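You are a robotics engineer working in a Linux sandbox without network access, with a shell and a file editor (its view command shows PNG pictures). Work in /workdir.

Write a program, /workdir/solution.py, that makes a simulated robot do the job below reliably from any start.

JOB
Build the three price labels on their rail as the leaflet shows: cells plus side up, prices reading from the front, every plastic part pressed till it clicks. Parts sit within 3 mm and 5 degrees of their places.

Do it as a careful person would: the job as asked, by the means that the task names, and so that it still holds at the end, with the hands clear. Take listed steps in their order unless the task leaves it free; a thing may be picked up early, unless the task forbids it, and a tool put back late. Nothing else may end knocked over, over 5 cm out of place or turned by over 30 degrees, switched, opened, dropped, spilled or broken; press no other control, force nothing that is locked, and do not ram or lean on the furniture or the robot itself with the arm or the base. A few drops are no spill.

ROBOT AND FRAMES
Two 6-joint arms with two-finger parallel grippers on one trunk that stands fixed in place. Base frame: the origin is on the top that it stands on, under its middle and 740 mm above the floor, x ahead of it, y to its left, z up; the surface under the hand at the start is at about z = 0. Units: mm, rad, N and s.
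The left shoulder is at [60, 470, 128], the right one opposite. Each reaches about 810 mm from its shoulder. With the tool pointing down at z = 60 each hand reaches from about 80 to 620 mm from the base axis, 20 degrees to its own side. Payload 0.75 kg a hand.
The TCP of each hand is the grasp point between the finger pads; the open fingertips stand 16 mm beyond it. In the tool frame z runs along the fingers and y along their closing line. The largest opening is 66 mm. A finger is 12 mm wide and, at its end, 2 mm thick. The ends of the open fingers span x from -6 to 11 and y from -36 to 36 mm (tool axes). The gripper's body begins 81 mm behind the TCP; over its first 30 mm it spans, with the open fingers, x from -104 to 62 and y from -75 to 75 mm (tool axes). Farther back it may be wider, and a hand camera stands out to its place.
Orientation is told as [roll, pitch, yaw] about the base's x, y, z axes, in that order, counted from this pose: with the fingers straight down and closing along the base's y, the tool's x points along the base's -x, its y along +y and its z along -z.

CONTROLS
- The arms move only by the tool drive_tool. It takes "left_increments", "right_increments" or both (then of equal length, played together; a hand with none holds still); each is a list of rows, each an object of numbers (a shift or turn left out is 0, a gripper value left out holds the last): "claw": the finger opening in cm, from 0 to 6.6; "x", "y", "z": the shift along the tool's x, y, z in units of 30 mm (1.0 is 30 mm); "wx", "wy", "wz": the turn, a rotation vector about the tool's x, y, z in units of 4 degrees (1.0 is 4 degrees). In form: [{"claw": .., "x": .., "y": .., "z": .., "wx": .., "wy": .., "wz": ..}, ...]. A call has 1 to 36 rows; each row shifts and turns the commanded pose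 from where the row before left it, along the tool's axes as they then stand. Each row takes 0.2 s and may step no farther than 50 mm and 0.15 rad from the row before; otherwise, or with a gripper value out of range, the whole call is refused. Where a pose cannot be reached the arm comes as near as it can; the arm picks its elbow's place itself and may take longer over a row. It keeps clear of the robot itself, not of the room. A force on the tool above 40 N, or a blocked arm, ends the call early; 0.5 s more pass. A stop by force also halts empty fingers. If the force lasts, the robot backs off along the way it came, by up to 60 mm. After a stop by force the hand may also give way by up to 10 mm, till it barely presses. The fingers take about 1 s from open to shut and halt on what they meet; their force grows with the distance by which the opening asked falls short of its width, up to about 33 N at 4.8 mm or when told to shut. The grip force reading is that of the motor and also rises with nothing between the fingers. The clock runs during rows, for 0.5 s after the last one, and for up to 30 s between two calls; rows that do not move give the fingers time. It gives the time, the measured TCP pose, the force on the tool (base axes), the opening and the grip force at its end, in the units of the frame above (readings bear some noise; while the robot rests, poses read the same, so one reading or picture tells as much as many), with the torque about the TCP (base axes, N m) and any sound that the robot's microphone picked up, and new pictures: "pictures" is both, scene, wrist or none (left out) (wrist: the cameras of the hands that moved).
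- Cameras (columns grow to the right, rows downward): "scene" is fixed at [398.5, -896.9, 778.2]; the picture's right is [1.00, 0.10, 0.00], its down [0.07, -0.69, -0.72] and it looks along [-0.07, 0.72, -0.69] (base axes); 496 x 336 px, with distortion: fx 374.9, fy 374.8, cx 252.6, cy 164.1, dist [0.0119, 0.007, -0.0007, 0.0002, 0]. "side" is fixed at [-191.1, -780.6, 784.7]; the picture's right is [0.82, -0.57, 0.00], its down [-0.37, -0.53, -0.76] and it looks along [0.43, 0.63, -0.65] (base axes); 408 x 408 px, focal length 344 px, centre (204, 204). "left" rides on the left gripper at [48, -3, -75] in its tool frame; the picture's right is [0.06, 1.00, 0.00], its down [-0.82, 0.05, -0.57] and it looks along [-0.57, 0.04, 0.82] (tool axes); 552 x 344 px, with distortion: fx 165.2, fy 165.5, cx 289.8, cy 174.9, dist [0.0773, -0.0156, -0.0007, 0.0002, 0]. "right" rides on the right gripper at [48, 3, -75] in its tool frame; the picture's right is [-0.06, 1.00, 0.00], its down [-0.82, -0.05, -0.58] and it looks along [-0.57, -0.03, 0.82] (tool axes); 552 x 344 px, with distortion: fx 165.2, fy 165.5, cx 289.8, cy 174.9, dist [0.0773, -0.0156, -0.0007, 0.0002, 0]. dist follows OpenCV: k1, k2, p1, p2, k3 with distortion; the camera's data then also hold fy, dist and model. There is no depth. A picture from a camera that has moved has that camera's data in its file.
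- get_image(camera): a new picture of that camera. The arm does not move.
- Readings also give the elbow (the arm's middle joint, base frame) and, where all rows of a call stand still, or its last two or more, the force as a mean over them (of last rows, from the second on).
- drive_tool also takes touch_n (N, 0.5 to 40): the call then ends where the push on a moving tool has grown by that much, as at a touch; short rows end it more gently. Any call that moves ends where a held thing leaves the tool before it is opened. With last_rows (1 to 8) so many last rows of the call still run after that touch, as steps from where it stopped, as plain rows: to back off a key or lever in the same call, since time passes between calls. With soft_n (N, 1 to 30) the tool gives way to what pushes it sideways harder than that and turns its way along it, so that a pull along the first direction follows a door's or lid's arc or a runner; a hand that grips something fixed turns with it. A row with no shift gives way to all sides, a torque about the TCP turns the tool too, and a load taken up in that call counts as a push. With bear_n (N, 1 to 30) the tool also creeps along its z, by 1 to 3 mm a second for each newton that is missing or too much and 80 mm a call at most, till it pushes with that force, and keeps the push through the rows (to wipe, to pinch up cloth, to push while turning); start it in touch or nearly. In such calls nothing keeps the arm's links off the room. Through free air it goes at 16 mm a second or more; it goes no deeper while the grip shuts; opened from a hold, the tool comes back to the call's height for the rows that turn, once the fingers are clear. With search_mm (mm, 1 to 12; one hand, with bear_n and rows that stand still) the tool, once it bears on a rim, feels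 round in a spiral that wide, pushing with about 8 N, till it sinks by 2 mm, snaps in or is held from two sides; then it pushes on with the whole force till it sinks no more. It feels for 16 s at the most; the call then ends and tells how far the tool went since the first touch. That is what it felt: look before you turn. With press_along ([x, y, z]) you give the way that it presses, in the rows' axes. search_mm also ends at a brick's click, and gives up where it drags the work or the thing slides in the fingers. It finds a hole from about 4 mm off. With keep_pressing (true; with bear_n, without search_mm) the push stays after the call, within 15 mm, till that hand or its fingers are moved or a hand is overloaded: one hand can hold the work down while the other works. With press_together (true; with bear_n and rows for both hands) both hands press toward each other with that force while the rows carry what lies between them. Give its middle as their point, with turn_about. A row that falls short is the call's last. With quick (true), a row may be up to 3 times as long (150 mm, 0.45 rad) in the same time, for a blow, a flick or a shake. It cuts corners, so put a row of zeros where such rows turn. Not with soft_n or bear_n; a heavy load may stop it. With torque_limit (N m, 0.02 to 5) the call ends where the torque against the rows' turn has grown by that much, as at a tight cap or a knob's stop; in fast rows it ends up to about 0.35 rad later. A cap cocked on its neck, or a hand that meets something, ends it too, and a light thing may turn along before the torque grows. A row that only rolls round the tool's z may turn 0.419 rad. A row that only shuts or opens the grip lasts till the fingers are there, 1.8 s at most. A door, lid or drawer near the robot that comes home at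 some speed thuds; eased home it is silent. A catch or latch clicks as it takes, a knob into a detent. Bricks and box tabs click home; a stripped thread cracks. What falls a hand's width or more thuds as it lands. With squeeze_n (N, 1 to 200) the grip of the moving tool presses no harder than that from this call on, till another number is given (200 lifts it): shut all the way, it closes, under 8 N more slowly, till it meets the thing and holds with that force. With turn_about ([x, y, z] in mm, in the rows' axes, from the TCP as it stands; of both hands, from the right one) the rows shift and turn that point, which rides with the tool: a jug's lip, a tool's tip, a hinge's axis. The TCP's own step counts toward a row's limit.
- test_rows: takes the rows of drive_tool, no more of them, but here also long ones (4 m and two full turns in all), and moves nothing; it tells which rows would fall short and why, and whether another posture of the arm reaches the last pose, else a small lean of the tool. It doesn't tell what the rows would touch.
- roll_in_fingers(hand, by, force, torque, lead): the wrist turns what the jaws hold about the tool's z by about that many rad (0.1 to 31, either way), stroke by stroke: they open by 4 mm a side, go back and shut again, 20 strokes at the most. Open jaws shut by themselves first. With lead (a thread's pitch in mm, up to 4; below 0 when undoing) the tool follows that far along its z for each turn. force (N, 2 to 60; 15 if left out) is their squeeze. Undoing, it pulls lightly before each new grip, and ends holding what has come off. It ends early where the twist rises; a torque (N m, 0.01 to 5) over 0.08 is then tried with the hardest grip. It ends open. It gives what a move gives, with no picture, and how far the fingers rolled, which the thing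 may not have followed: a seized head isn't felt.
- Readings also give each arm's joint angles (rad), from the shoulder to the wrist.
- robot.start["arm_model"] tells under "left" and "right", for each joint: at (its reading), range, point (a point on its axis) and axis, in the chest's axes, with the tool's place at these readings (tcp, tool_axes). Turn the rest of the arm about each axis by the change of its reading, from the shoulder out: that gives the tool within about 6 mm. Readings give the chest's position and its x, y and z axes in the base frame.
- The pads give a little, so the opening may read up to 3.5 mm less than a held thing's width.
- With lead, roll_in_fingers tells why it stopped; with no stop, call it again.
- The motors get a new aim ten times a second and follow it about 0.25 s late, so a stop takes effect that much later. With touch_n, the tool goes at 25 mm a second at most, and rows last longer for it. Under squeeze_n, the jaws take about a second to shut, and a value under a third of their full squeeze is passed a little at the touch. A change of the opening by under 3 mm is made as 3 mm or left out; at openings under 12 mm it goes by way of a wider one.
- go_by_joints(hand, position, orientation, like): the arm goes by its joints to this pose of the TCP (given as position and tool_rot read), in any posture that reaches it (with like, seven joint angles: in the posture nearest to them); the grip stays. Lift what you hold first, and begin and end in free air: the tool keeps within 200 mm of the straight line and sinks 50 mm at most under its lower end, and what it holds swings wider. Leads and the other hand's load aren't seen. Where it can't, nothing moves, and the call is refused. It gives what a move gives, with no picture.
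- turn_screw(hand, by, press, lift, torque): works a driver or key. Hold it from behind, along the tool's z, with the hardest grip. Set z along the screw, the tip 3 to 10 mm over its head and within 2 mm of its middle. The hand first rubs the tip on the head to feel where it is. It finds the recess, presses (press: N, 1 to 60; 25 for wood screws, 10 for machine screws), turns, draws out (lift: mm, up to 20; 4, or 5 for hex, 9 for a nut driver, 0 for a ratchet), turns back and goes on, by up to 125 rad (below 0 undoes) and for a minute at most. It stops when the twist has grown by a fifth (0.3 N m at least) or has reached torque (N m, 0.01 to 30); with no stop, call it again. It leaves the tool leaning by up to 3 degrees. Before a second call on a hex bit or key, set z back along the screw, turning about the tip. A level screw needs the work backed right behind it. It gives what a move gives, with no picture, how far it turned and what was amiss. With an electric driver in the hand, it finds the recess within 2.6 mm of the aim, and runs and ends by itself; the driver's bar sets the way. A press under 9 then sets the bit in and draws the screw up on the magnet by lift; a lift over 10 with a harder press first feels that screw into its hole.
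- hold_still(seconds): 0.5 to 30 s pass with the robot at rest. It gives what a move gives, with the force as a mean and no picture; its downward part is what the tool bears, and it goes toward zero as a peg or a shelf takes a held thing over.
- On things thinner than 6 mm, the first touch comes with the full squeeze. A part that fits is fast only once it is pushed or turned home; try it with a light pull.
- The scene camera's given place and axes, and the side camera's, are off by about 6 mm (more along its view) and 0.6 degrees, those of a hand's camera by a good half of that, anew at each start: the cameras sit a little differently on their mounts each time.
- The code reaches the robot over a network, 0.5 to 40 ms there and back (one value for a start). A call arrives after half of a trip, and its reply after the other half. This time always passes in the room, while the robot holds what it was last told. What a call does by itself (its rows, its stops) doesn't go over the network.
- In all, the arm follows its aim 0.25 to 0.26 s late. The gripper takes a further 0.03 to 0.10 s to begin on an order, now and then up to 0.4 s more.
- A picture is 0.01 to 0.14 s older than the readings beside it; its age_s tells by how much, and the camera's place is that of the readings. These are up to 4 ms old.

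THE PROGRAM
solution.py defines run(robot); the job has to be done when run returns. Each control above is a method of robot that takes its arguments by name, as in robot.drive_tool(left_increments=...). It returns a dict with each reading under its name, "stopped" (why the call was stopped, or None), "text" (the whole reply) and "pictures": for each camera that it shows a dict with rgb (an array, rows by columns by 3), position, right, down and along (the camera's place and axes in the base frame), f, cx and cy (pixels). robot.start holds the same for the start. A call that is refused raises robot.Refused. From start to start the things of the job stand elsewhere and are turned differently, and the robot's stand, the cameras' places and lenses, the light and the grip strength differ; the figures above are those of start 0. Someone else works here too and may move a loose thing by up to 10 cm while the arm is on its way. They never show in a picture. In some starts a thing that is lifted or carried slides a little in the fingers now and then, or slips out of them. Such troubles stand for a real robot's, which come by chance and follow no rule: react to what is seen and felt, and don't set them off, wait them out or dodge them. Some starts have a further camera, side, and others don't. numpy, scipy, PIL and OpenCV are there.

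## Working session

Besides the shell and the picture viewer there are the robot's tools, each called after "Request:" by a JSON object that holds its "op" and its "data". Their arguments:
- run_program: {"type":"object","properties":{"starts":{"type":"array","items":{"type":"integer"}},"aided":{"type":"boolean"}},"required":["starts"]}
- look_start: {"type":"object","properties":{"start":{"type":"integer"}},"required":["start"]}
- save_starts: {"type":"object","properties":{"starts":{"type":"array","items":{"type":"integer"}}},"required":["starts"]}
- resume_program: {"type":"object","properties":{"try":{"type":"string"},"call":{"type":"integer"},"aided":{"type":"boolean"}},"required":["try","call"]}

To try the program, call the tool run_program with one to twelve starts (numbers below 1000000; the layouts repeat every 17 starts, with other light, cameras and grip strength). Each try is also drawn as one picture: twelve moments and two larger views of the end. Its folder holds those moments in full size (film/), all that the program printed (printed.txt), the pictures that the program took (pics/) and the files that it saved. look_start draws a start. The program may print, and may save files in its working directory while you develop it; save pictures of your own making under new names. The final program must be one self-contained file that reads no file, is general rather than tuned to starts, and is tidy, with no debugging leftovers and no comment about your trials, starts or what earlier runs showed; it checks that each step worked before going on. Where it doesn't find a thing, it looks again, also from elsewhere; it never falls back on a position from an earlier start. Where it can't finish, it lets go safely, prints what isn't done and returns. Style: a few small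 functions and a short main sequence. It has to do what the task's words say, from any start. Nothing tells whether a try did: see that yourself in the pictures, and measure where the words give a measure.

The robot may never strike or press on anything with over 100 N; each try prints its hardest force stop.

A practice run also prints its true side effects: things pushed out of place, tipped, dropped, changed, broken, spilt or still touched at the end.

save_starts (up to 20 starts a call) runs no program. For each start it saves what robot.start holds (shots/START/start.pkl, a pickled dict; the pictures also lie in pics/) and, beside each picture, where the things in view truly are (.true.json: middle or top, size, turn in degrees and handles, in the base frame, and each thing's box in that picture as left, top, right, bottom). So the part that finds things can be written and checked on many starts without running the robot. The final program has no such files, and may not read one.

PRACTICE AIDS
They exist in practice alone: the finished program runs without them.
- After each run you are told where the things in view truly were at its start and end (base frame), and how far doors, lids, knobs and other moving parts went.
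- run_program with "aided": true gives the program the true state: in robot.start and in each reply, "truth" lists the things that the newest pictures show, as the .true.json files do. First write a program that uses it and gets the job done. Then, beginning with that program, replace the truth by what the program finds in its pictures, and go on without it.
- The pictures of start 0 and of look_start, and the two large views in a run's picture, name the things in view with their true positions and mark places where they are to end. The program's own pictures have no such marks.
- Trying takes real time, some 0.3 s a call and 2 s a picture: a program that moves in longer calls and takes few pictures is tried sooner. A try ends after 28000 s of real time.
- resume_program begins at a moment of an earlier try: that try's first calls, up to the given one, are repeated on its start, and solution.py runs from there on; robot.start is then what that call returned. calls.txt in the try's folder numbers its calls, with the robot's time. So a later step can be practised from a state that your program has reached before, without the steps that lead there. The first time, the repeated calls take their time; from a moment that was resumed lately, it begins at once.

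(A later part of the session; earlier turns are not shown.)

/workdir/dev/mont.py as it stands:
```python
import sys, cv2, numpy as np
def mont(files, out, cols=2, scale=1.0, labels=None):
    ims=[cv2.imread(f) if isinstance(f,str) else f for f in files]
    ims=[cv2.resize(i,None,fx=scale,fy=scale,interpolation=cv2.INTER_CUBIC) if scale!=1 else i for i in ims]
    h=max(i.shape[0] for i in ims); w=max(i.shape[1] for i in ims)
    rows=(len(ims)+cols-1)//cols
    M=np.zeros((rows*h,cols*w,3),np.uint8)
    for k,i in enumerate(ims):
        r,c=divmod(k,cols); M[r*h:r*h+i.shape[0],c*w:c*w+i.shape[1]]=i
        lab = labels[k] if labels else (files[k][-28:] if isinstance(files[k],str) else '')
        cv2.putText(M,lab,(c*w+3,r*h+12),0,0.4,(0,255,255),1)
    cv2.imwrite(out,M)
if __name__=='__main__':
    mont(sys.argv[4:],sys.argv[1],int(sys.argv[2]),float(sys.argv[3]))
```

Request:
{"op": "run_program", "data": {"starts": [0]}}

```text
start 0: the program ran to its end; ended at 83 s after 38 calls; force stops 3, the hardest at 54 N; side effects: none; picture: runs/004_start0/film.png
truly, at the start (base frame, mm): coin cell middle [250.0, 18.0, 19.0], turned -94.0 degrees; coin cell middle [247.0, -38.0, 19.0], turned -69.0 degrees; coin cell middle [243.0, -94.0, 19.0], turned -69.0 degrees; coin cell middle [240.0, -150.0, 19.0], turned -44.0 degrees; coin cell middle [236.0, -206.0, 19.0], turned -44.0 degrees; coin cell middle [233.0, -262.0, 19.0], turned -19.0 degrees; blue label back middle [129.0, 102.0, 9.0], turned -127.0 degrees; blue price display middle [547.0, -460.0, 6.0], turned -169.0 degrees; pink label back middle [452.0, 68.0, 9.0], turned 15.0 degrees; pink price display middle [462.0, -181.0, 6.0], turned -144.0 degrees; orange label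 back middle [259.0, 148.0, 9.0], turned 112.0 degrees; orange price display middle [293.0, -373.0, 6.0], turned 179.0 degrees; black end cap middle [433.0, 222.0, 9.0], turned 145.0 degrees; black end cap middle [438.0, -302.0, 9.0], turned -175.0 degrees; cell holder middle [241.0, -122.0, 8.0], turned -94.0 degrees; price rail leaflet middle [630.0, -122.0, 133.0], turned -90.0 degrees
truly, at the end (base frame, mm): coin cell middle [250.0, 18.0, 19.0], turned -94.0 degrees; coin cell middle [247.0, -38.0, 19.0], turned -69.0 degrees; coin cell middle [244.0, -96.0, 19.0], turned -64.0 degrees; coin cell middle [241.0, -173.0, 11.0], turned -46.0 degrees; coin cell middle [233.0, -262.0, 19.0], turned -19.0 degrees; blue label back middle [129.0, 102.0, 9.0], turned -127.0 degrees; blue price display middle [547.0, -460.0, 6.0], turned -169.0 degrees; pink label back middle [452.0, 68.0, 9.0], turned 15.0 degrees; pink price display middle [462.0, -181.0, 6.0], turned -144.0 degrees; orange label back middle [259.0, 148.0, 9.0], turned 112.0 degrees; orange price display middle [293.0, -373.0, 6.0], turned 179.0 degrees; black end cap middle [433.0, 222.0, 9.0], turned 145.0 degrees; black end cap middle [438.0, -302.0, 9.0], turned -175.0 degrees; cell holder middle [241.0, -122.0, 8.0], turned -94.0 degrees; price rail leaflet middle [630.0, -122.0, 133.0], turned -90.0 degrees; purple spout cap middle [285.0, 435.0, 7.0], turned -90.0 degrees
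] [-0.028, -0.046, 1.544] F [4.9, 0.4, -1.4] w 65.9 None
right cmd [ 293. -400.   40.] [0.5  0.   1.57] got [ 301.2 -308.1   33.9] [0.445, -0.084, 1.564] F [-2.0, 2.5, 10.7] w 65.5 None
right cmd [ 270. -373.   40.] [ 0.  -0.5  0. ] got [ 279.9 -289.2   30.3] [0.073, -0.543, -0.05] F [-0.4, -0.1, 1.8] w 65.9 None
right cmd [ 438. -302.   45.] [0. 0. 0.] got [ 304.9 -275.    28.9] [0.021, -0.396, 0.029] F [-0.4, 1.3, 2.3] w 65.9 stopped in row 4 (right hand): the force on the tool passed its limit at 47 N (the readings are from after the stop); the commanded pose is now the measured one
right cmd [ 430. -302.   40.] [ 0.  -0.5  0. ] got [ 297.7 -280.4   19.5] [0.026, -0.886, 0.005] F [-9.9, -6.5, 3.7] w 65.0 None
right cmd [ 438. -302.   45.] [0.   0.   1.57] got [ 301.4 -276.5   29.1] [-0.403, -0.03, 1.61] F [-2.9, -2.6, 0.3] w 65.9 None
right cmd [ 438. -310.   40.] [0.5  0.   1.57] got [ 309.9 -277.9   40. ] [0.061, -0.049, 1.621] F [-10.4, -6.0, 27.8] w 64.5 None
right cmd [ 300. -300.  250.] [0. 0. 0.] got [ 306.6 -277.2   40.3] [0.009, -0.089, 1.454] F [-1.5, -2.3, 1.1] w 65.9 stopped in row 4 (right hand): the force on the tool passed its limit at 45 N (the readings are from after the stop); the commanded pose is now the measured one
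left cmd [259. 148. 120.] [0. 0. 0.] got [261.2 149.5 120.1] [0.005, -0.002, 0.002] F [-1.8, 4.8, -0.6] w 65.9 None
left cmd [259. 148.  50.] [0.    0.    0.384] got [263.2 144.1  54.8] [-0.012, -0.009, 0.387] F [0.9, -0.6, 2.3] w 65.9 None
left cmd [259. 148.  50.] [-0.     0.5    0.384] got [257.6 145.5  52.2] [-0.003, 0.492, 0.382] F [-4.3, 3.8, -0.1] w 65.9 None
left cmd [240. 140.  40.] [ 0.    -0.5    0.384] got [243.5 136.6  43.7] [-0.014, -0.508, 0.396] F [-0.6, -0.8, 2.4] w 65.9 None
left cmd [259. 148.  50.] [ 0.     0.    -1.187] got [257.8 145.8  50.2] [0.007, 0.004, -1.183] F [-3.4, 3.0, -0.2] w 65.9 None
left cmd [250. 170.  45.] [ 0.    -0.5   -1.187] got [249.2 165.3  44.7] [0.007, -0.494, -1.192] F [1.2, -4.4, -1.2] w 65.9 None
left cmd [259. 148.  50.] [ 0.     0.5   -1.187] got [261.1 147.1  51.6] [0.009, 0.499, -1.176] F [-2.8, 5.6, 0.1] w 65.9 None
left cmd [330.  20.  60.] [ 0.    0.   -1.57] got [329.1  20.1  60.8] [0.005, 0.01, -1.567] F [-4.3, 6.6, -0.3] w 65.9 None
left cmd [330.  20.  45.] [0. 0. 0.] got [331.5  16.1  47.7] [-0.002, -0.012, -0.005] F [1.6, -3.4, 0.8] w 65.9 None
left cmd [330.  20.  45.] [0.  0.5 0. ] got [330.9  18.1  45.6] [0.009, 0.49, 0.007] F [-8.8, 9.5, -0.4] w 65.9 None
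```

```bash
cd /workdir; cut -c1-200 runs/004_start0/printed.txt | head -22; python3 - <<'E'
import cv2,sys,pickle
sys.path.insert(0,'dev')
from mont import mont
st,L=pickle.load(open('runs/004_start0/log.pkl','rb'))
ims=[r['pictures'][s]['rgb'][::-1,::-1,::-1].copy() for s,r in L]
mont(ims[:12],'v/a.png',3,1.2,labels=[str(i) for i in range(12)])
mont(ims[-10:]+ims[13:15],'v/b.png',3,1.2,labels=[str(i) for i in list(range(len(L)-10,len(L)))+[13,14]])
E
```

```text
left cmd [300. 300. 250.] [0. 0. 0.] got [299.3 297.3 251.6] [-0.005, -0.002, 0.003] F [3.8, -2.6, 1.8] w 65.9 None
right cmd [ 345. -122.  150.] [0. 0. 0.] got [ 343.2 -120.5  154.1] [0.009, -0.005, 0.0] F [0.9, 0.7, 2.9] w 65.9 None
right cmd [ 345. -122.   60.] [0. 0. 0.] got [ 345.1 -120.1   65.2] [0.011, -0.007, 0.002] F [-0.9, 0.2, 1.6] w 65.9 None
right cmd [ 335. -122.   45.] [0.  0.5 0. ] got [ 333.5 -121.4   46.3] [-0.002, 0.496, -0.003] F [-5.6, -4.0, 0.5] w 65.9 None
right cmd [ 330. -200.   45.] [0.  0.5 0. ] got [ 329.  -186.5   40.1] [0.021, 0.49, 0.003] F [11.3, 14.3, -5.5] w 65.9 None
right cmd [ 320. -270.   45.] [0.  0.5 0. ] got [ 328.1 -187.3   39. ] [0.07, 0.452, 0.019] F [0.8, 5.0, -3.9] w 66.1 stopped in row 3 (right hand): the force on the tool passed its limit at 54 N (the
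right cmd [ 330. -270.   45.] [0. 0. 0.] got [ 335. -187.   39.] [0.052, -0.019, -0.014] F [0.3, 1.2, 5.8] w 65.9 None
right cmd [ 300. -270.   45.] [ 0.  -0.4  0. ] got [ 314.4 -188.    40. ] [0.052, -0.442, -0.037] F [4.8, 4.4, 0.9] w 65.9 None
right cmd [ 320. -270.   45.] [0.  0.  0.8] got [ 323.9 -187.6   41.1] [0.014, -0.064, 0.784] F [-3.4, -2.5, 0.4] w 65.9 None
right cmd [ 320. -270.   45.] [0.   0.   1.57] got [ 325.1 -187.8   39.9] [-0.035, -0.052, 1.557] F [-2.4, -1.8, 0.5] w 65.9 None
right cmd [ 320. -300.   45.] [-0.4   0.    1.57] got [ 330.  -217.9   35.7] [-0.435, -0.051, 1.555] F [3.7, 2.2, -2.0] w 65.9 None
right cmd [ 320. -170.   45.] [0.   0.   1.57] got [328.2 -93.   45.1] [-0.035, -0.049, 1.552] F [-2.8, -5.1, 0.8] w 65.9 None
right cmd [320. -80.  45.] [0.   0.   1.57] got [331.2  -0.8  49.7] [-0.035, -0.045, 1.559] F [-4.1, -8.5, -0.9] w 65.9 None
right cmd [ 320. -122.  120.] [0.   0.   1.57] got [327.5 -41.8 114.5] [-0.031, -0.039, 1.558] F [4.2, 8.5, 0.3] w 65.9 None
right cmd [ 240. -150.   50.] [0.   0.   1.57] got [253.1 -69.6  42.4] [-0.033, -0.039, 1.557] F [2.2, 5.7, -2.1] w 65.9 None
right cmd [ 240. -150.   50.] [0. 0. 0.] got [252.1 -68.8  42.6] [0.04, -0.038, -0.021] F [2.3, 2.4, -1.1] w 65.9 None
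right cmd [ 220. -206.   45.] [ 0.  -0.4  0. ] got [ 232.2 -123.2   36.2] [0.049, -0.44, -0.04] F [2.2, 4.4, -1.3] w 65.9 None
right cmd [ 240. -206.   50.] [0.  0.5 0. ] got [ 245.8 -123.4   45.8] [0.059, 0.459, 0.018] F [-4.2, -5.3, -0.2] w 65.9 None
right cmd [ 293. -373.   50.] [0. 0. 0.] got [ 297.9 -287.5   37.1] [0.056, -0.026, -0.02] F [3.6, 3.2, -1.6] w 65.9 None
right cmd [ 293. -373.   40.] [0.  0.5 0. ] got [ 296.4 -288.9   29.9] [0.065, 0.459, 0.018] F [-5.1, -1.6, 1.3] w 65.9 None
right cmd [ 293. -373.   50.] [0.   0.   1.57] got [ 300.9 -292.3   35.4] [-0.028, -0.046, 1.544] F [4.9, 0.4, -1.4] w 65.9 None
right cmd [ 293. -400.   40.] [0.5  0.   1.57] got [ 301.2 -308.1   33.9] [0.445, -0.084, 1.564] F [-2.0, 2.5, 10.7] w 65.5 None
```

View /workdir/v/a.png

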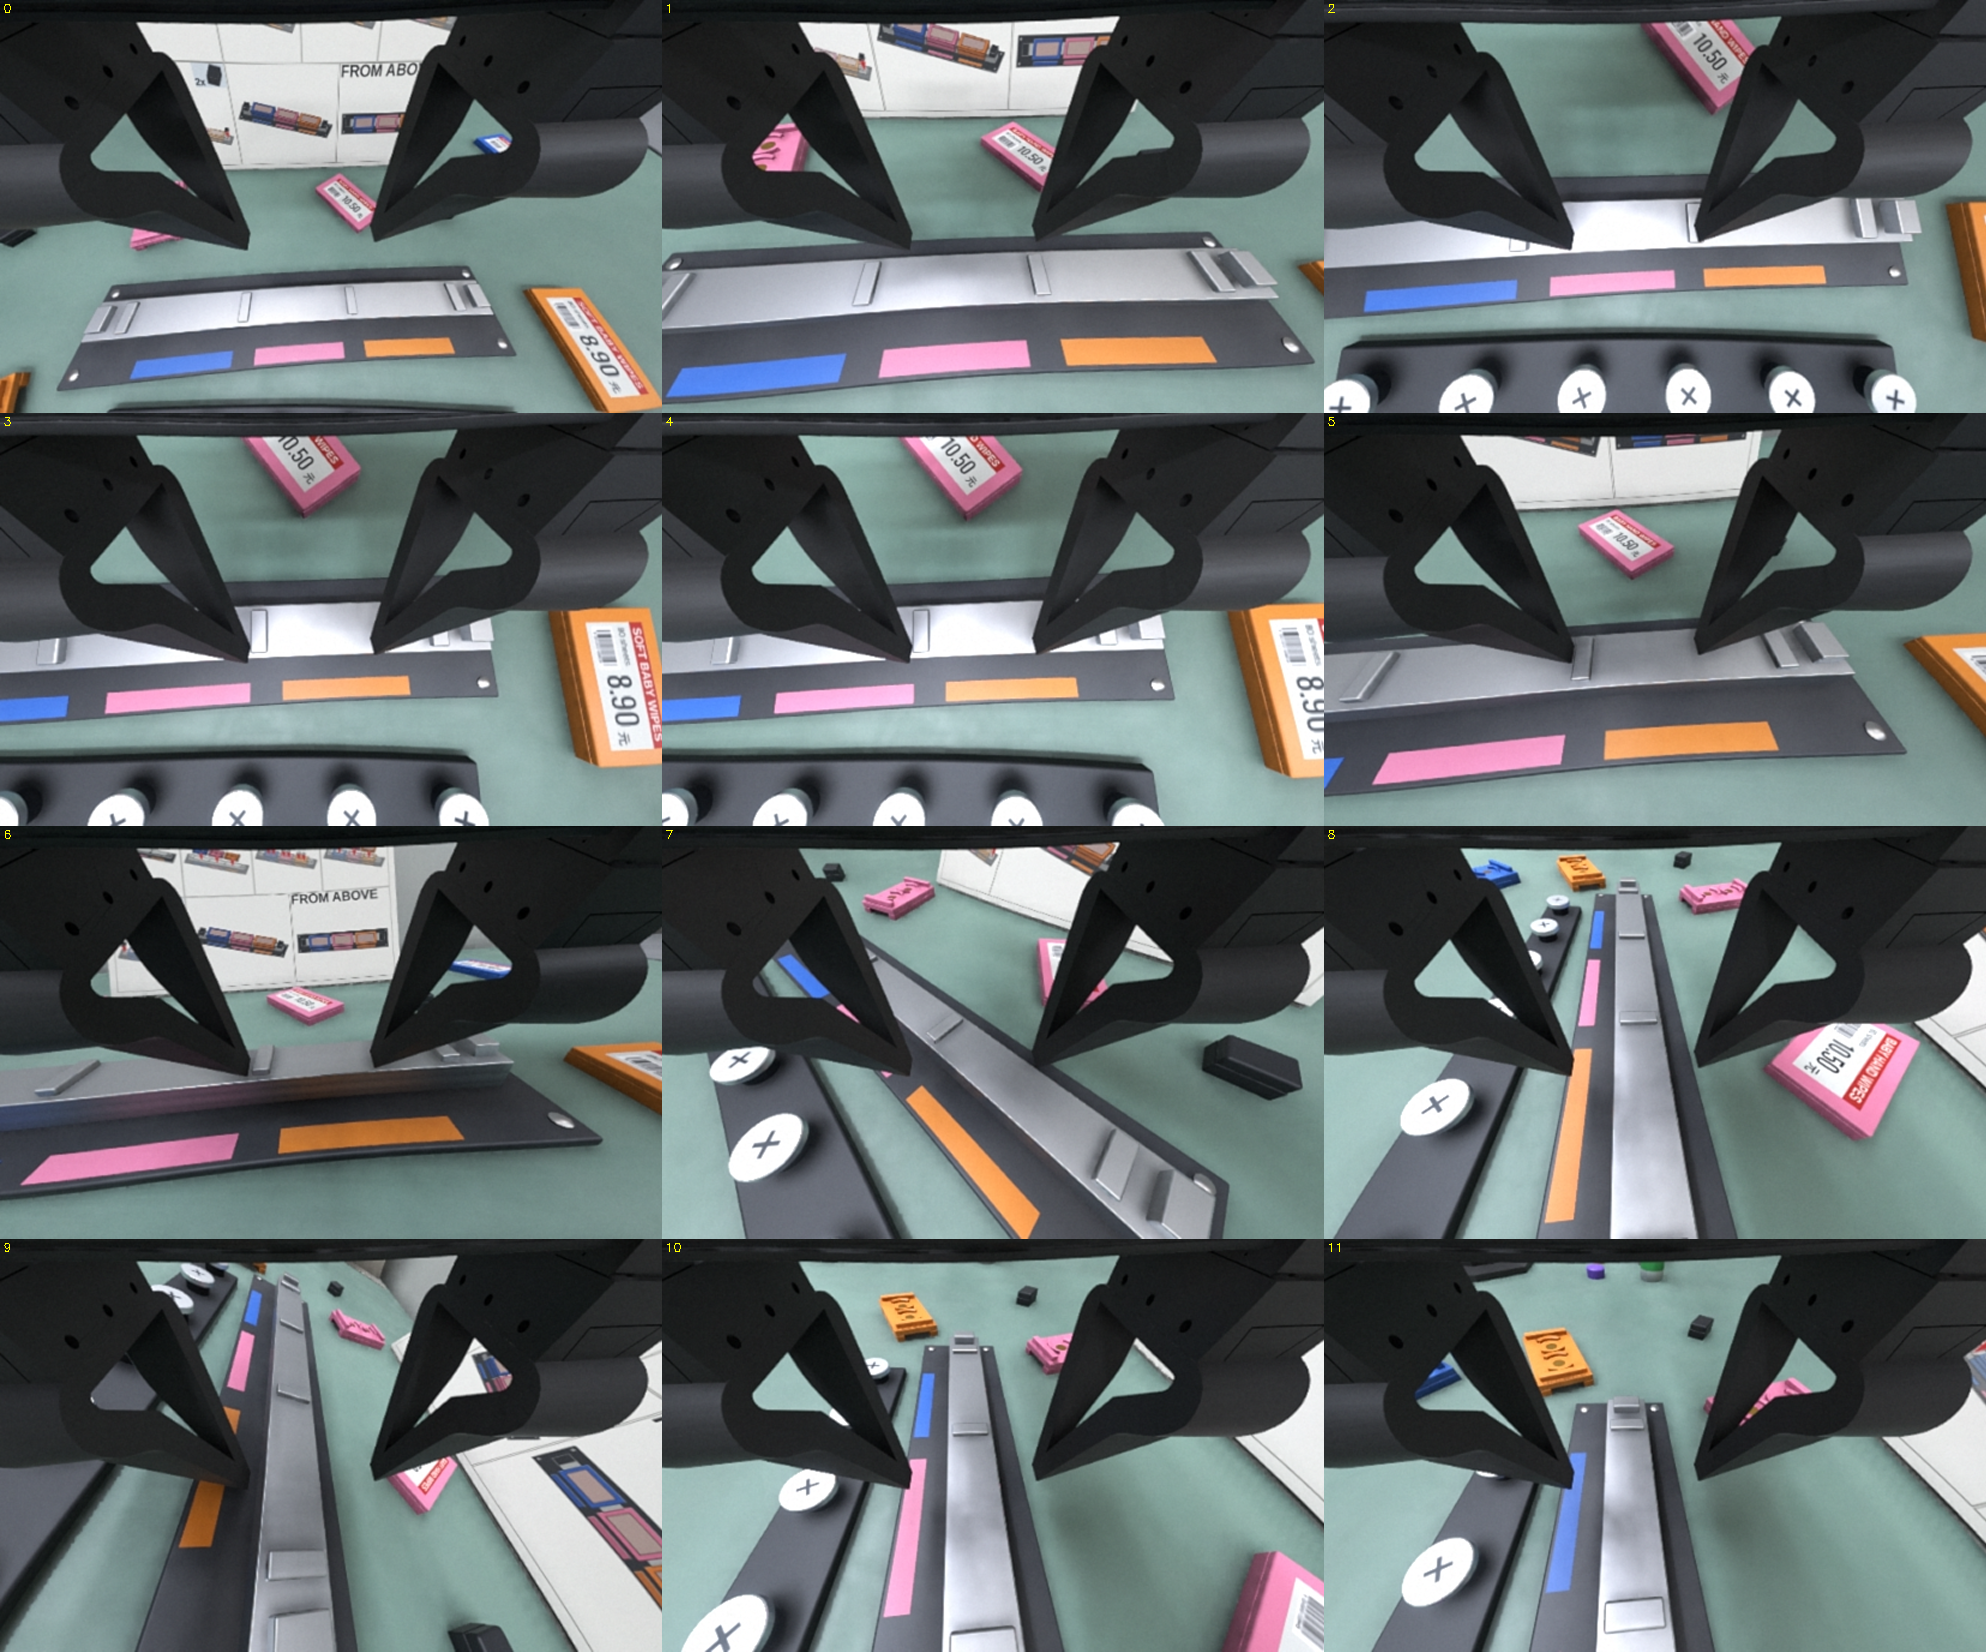

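View /workdir/v/b.png

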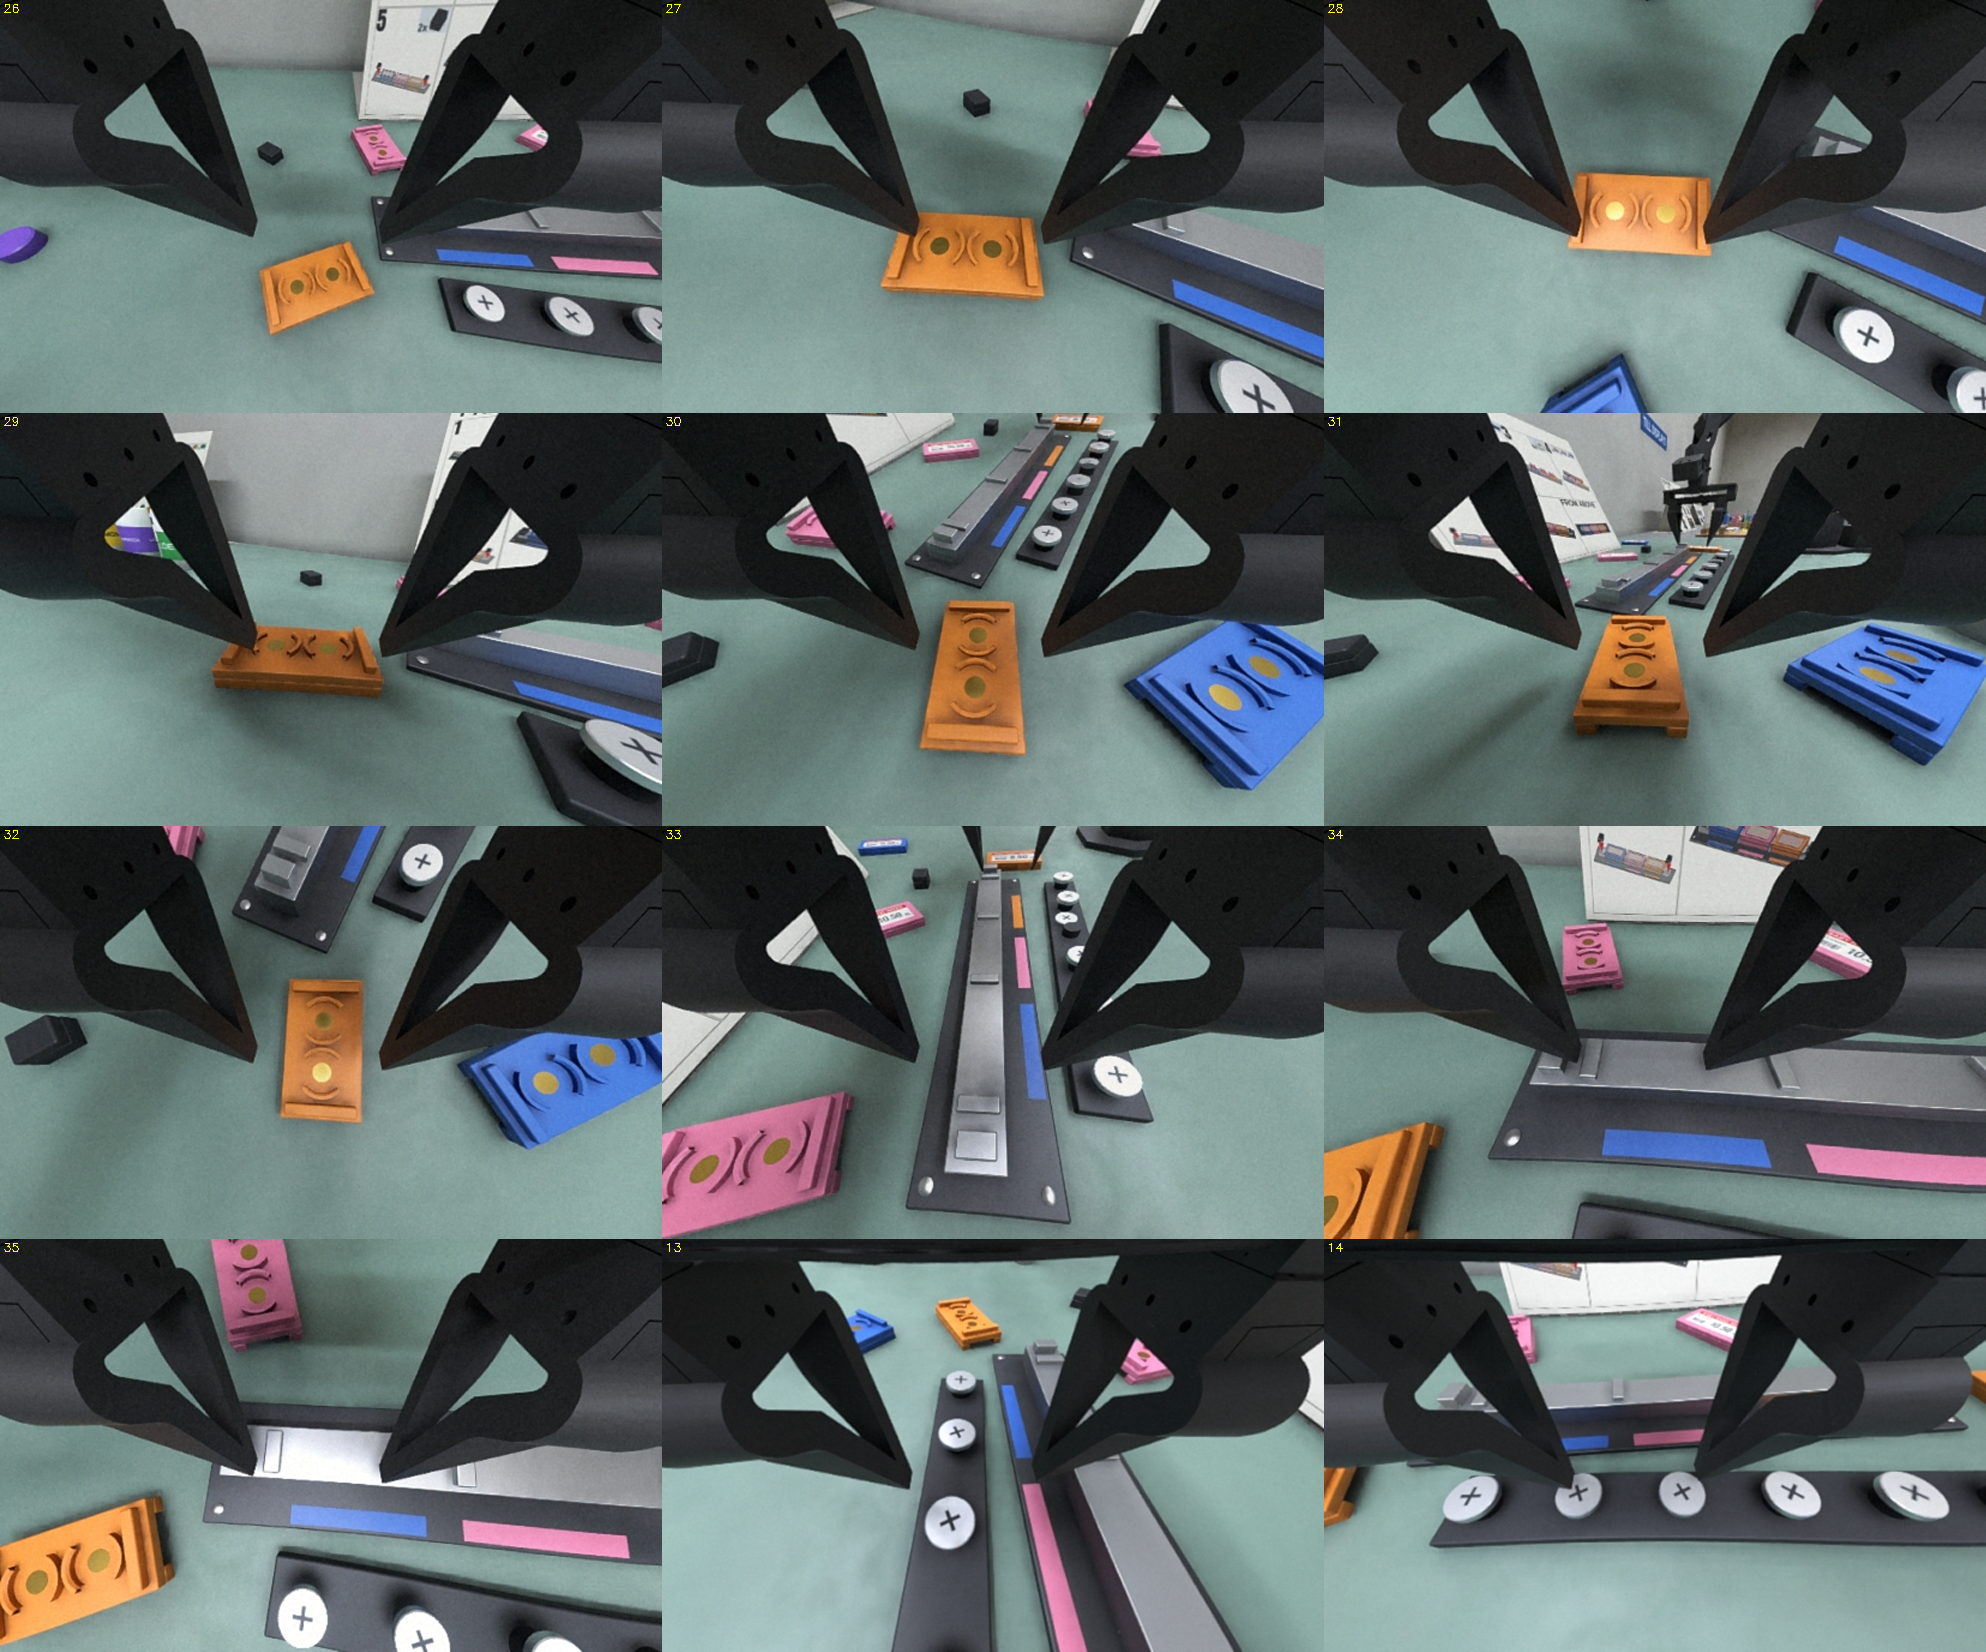

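```bash
cd /workdir
python3 - <<'E'
import cv2,sys,pickle
sys.path.insert(0,'dev')
from mont import mont
st,L=pickle.load(open('runs/004_start0/log.pkl','rb'))
ims=[r['pictures'][s]['rgb'][::-1,::-1,::-1].copy() for s,r in L]
def crop(i,x,y,w=160,h=130): 
    x=min(max(x-w//2,0),552-w); y=min(max(y-h//2,0),344-h)
    return cv2.resize(ims[i][y:y+h,x:x+w],None,fx=4,fy=4,interpolation=cv2.INTER_LANCZOS4)
c=[crop(31,258,218),crop(31,465,232),crop(30,258,218),crop(32,268,186),crop(29,248,205),crop(7,420,290),crop(7,490,200),crop(32,240,50),crop(27,250,212)]
mont(c,'v/a.png',3,1)
mont(ims[15:26],'v/b.png',3,1.1,labels=[str(i) for i in range(15,26)])
E
```

```text
(no output)
```

View /workdir/v/a.png

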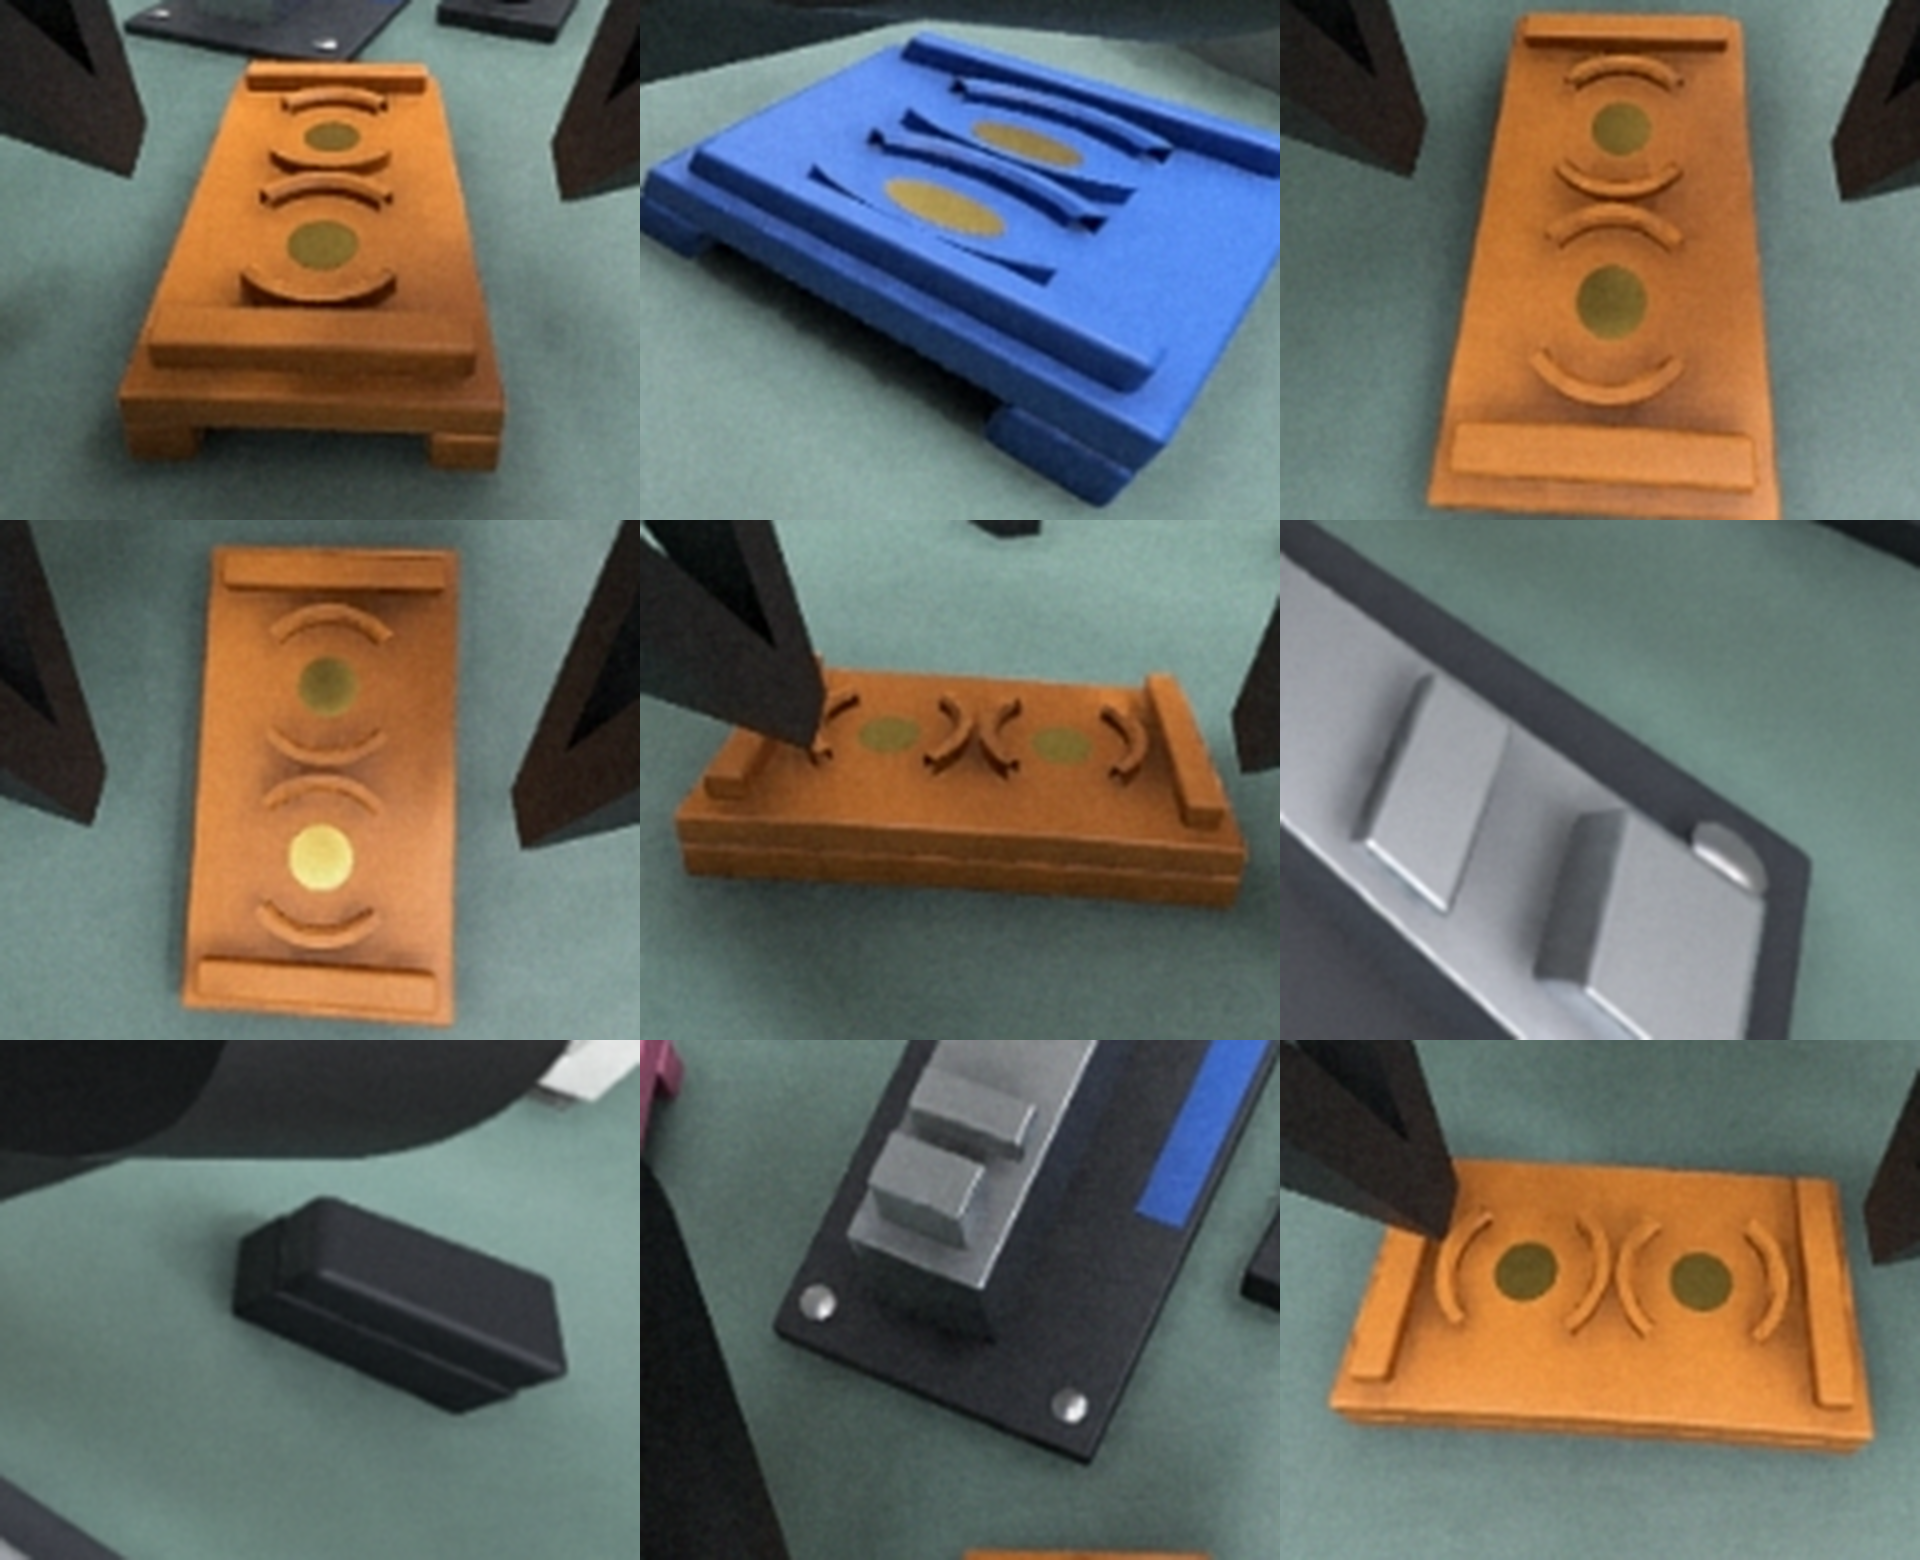

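View /workdir/v/b.png

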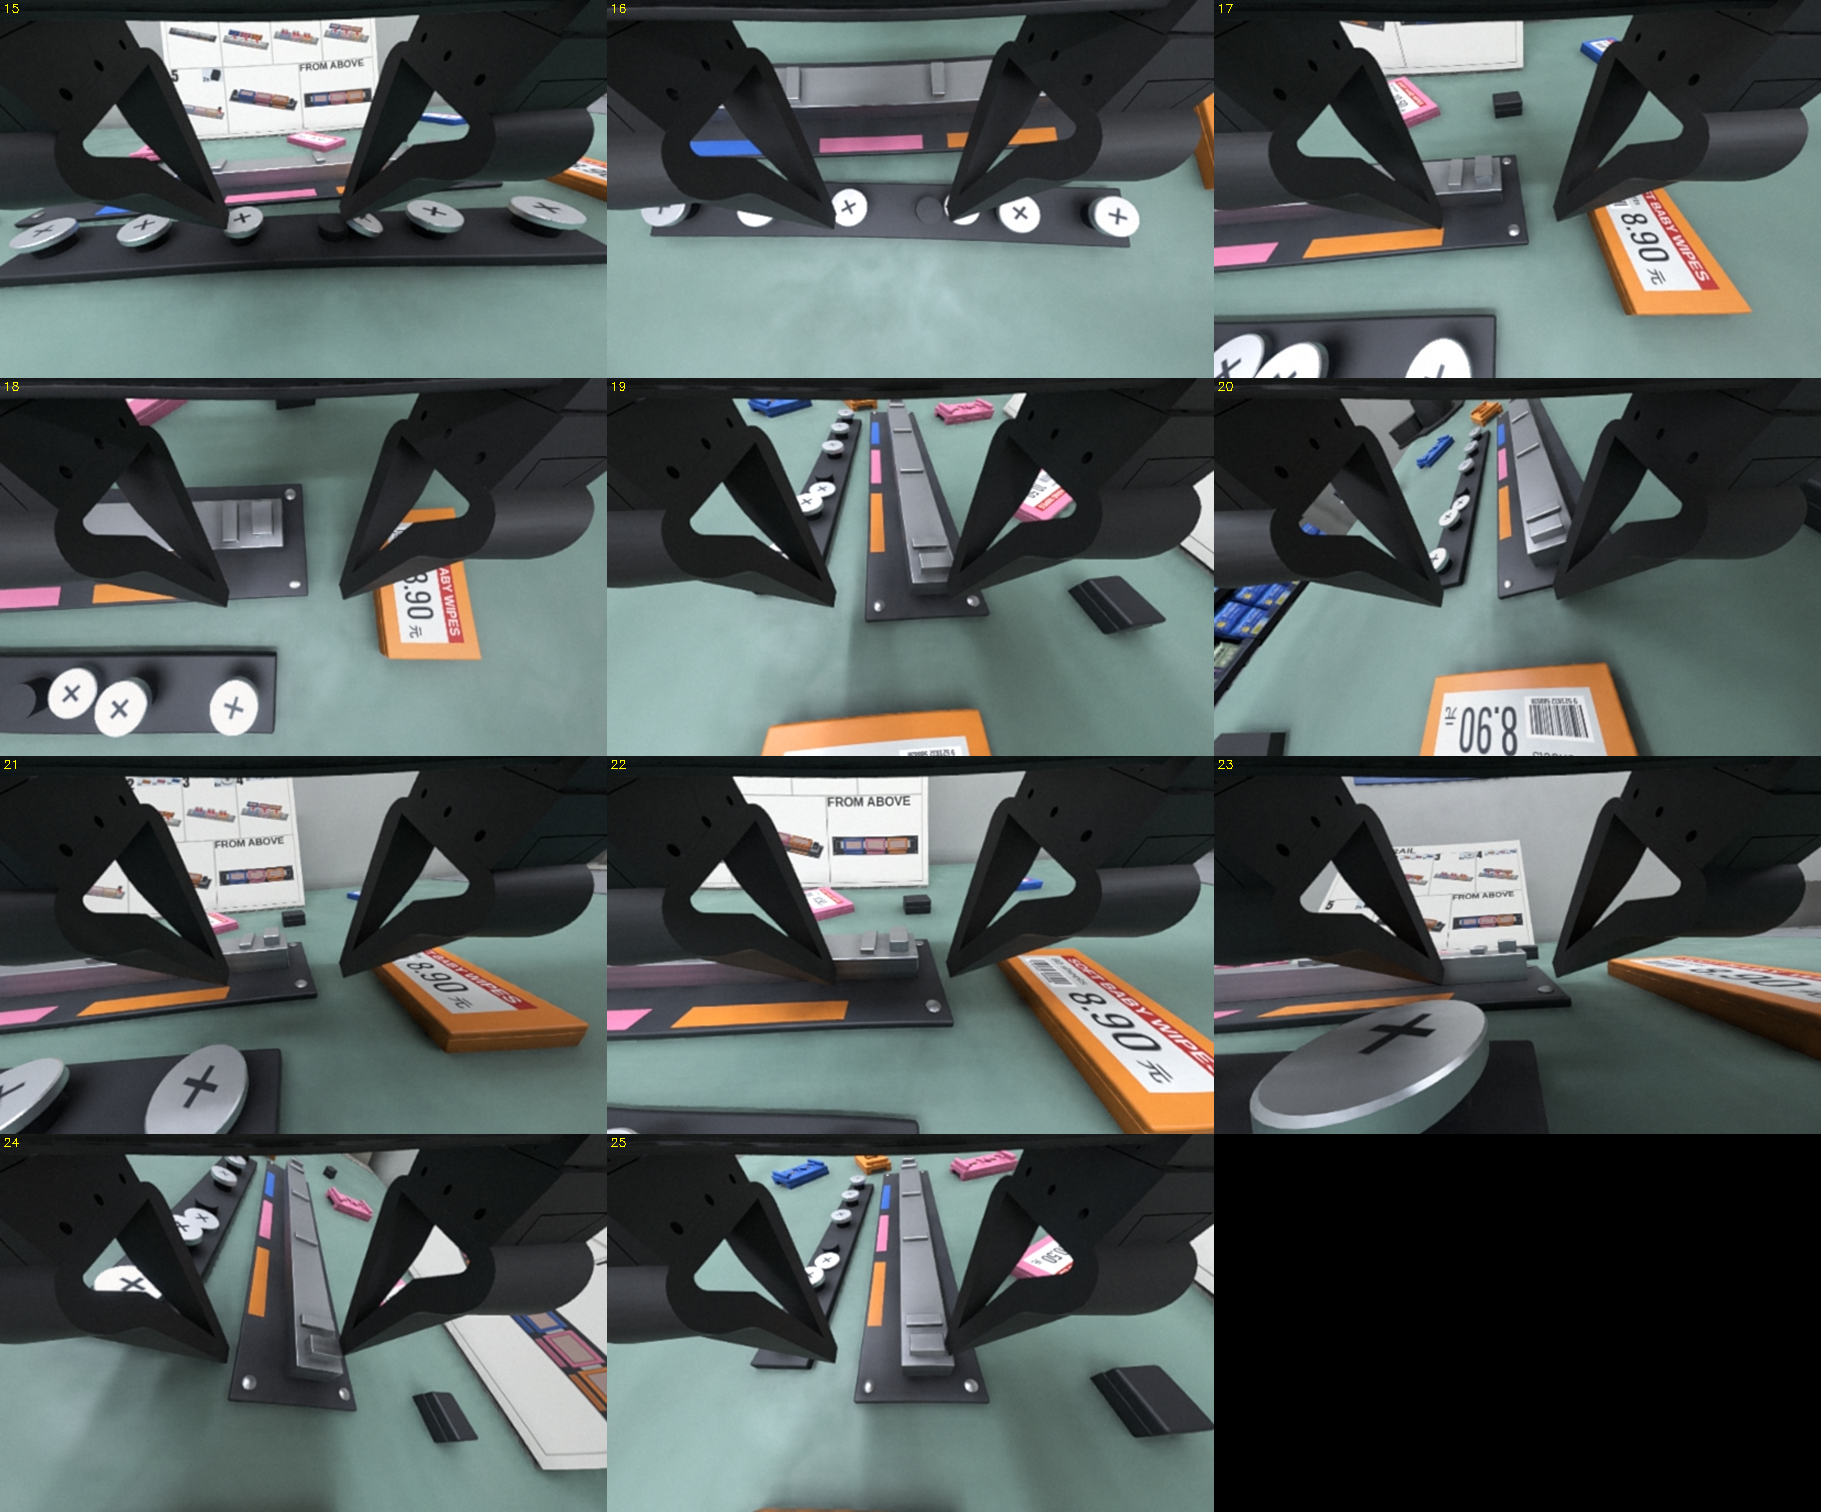

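```bash
cd /workdir; cat > dev/cam.py <<'E'
import numpy as np, cv2
from scipy.spatial.transform import Rotation as Rot
def T_of(R,p):
    T=np.eye(4); T[:3,:3]=R; T[:3,3]=p; return T
def cam_T(pic):
    return T_of(Rot.from_matrix(np.array([pic['right'],pic['down'],pic['along']]).T).as_matrix(),pic['position'])
def proj(pic,P):
    z=np.maximum(P[...,2],1e-3); x=P[...,0]/z; y=P[...,1]/z
    k1,k2,p1,p2,k3=pic.get('dist',[0]*5); r2=np.minimum(x*x+y*y,4.5); g=1+r2*(k1+r2*(k2+r2*k3))
    xd=x*g+2*p1*x*y+p2*(r2+2*x*x); yd=y*g+p1*(r2+2*y*y)+2*p2*x*y
    return np.stack([pic['f']*xd+pic['cx'],pic.get('fy',pic['f'])*yd+pic['cy']],-1)
def tf(T,P): return P@T[:3,:3].T+T[:3,3]
def rectify(pic,T,z,x0,x1,y0,y1,s):
    ys=np.arange(y1,y0,-1/s); xs=np.arange(x1,x0,-1/s)
    Y,X=np.meshgrid(ys,xs); P=np.stack([X,Y,np.full_like(X,z)],-1)
    uv=proj(pic,tf(np.linalg.inv(T),P)).astype(np.float32)
    im=cv2.remap(np.ascontiguousarray(pic['rgb'][...,::-1]),uv[...,0],uv[...,1],cv2.INTER_CUBIC)
    return im
def grid(im,x0,x1,y0,y1,s,st=10):
    for x in np.arange(np.ceil(x0/st)*st,x1,st):
        v=int((x1-x)*s); cv2.line(im,(0,v),(8,v),(0,255,255),1); cv2.putText(im,str(int(x)),(10,v+4),0,0.35,(0,255,255))
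    for y in np.arange(np.ceil(y0/st)*st,y1,st):
        v=int((y1-y)*s); cv2.line(im,(v,0),(v,8),(0,255,255),1); cv2.putText(im,str(int(y)),(v-12,20),0,0.3,(0,255,255))
    return im
E
python3 - <<'E'
import cv2,sys,pickle
sys.path.insert(0,'dev')
from cam import *
st,L=pickle.load(open('runs/004_start0/log.pkl','rb'))
pics=[r['pictures'][s] for s,r in L]
o=[]
for i,z in ((0,4),(2,4),(0,20)):
    a=(z,220,390,-340,90,4)
    o.append(grid(rectify(pics[i],cam_T(pics[i]),*a),*a[1:]))
cv2.imwrite('v/a.png',np.vstack(o))
E
```

```text
(no output)
```

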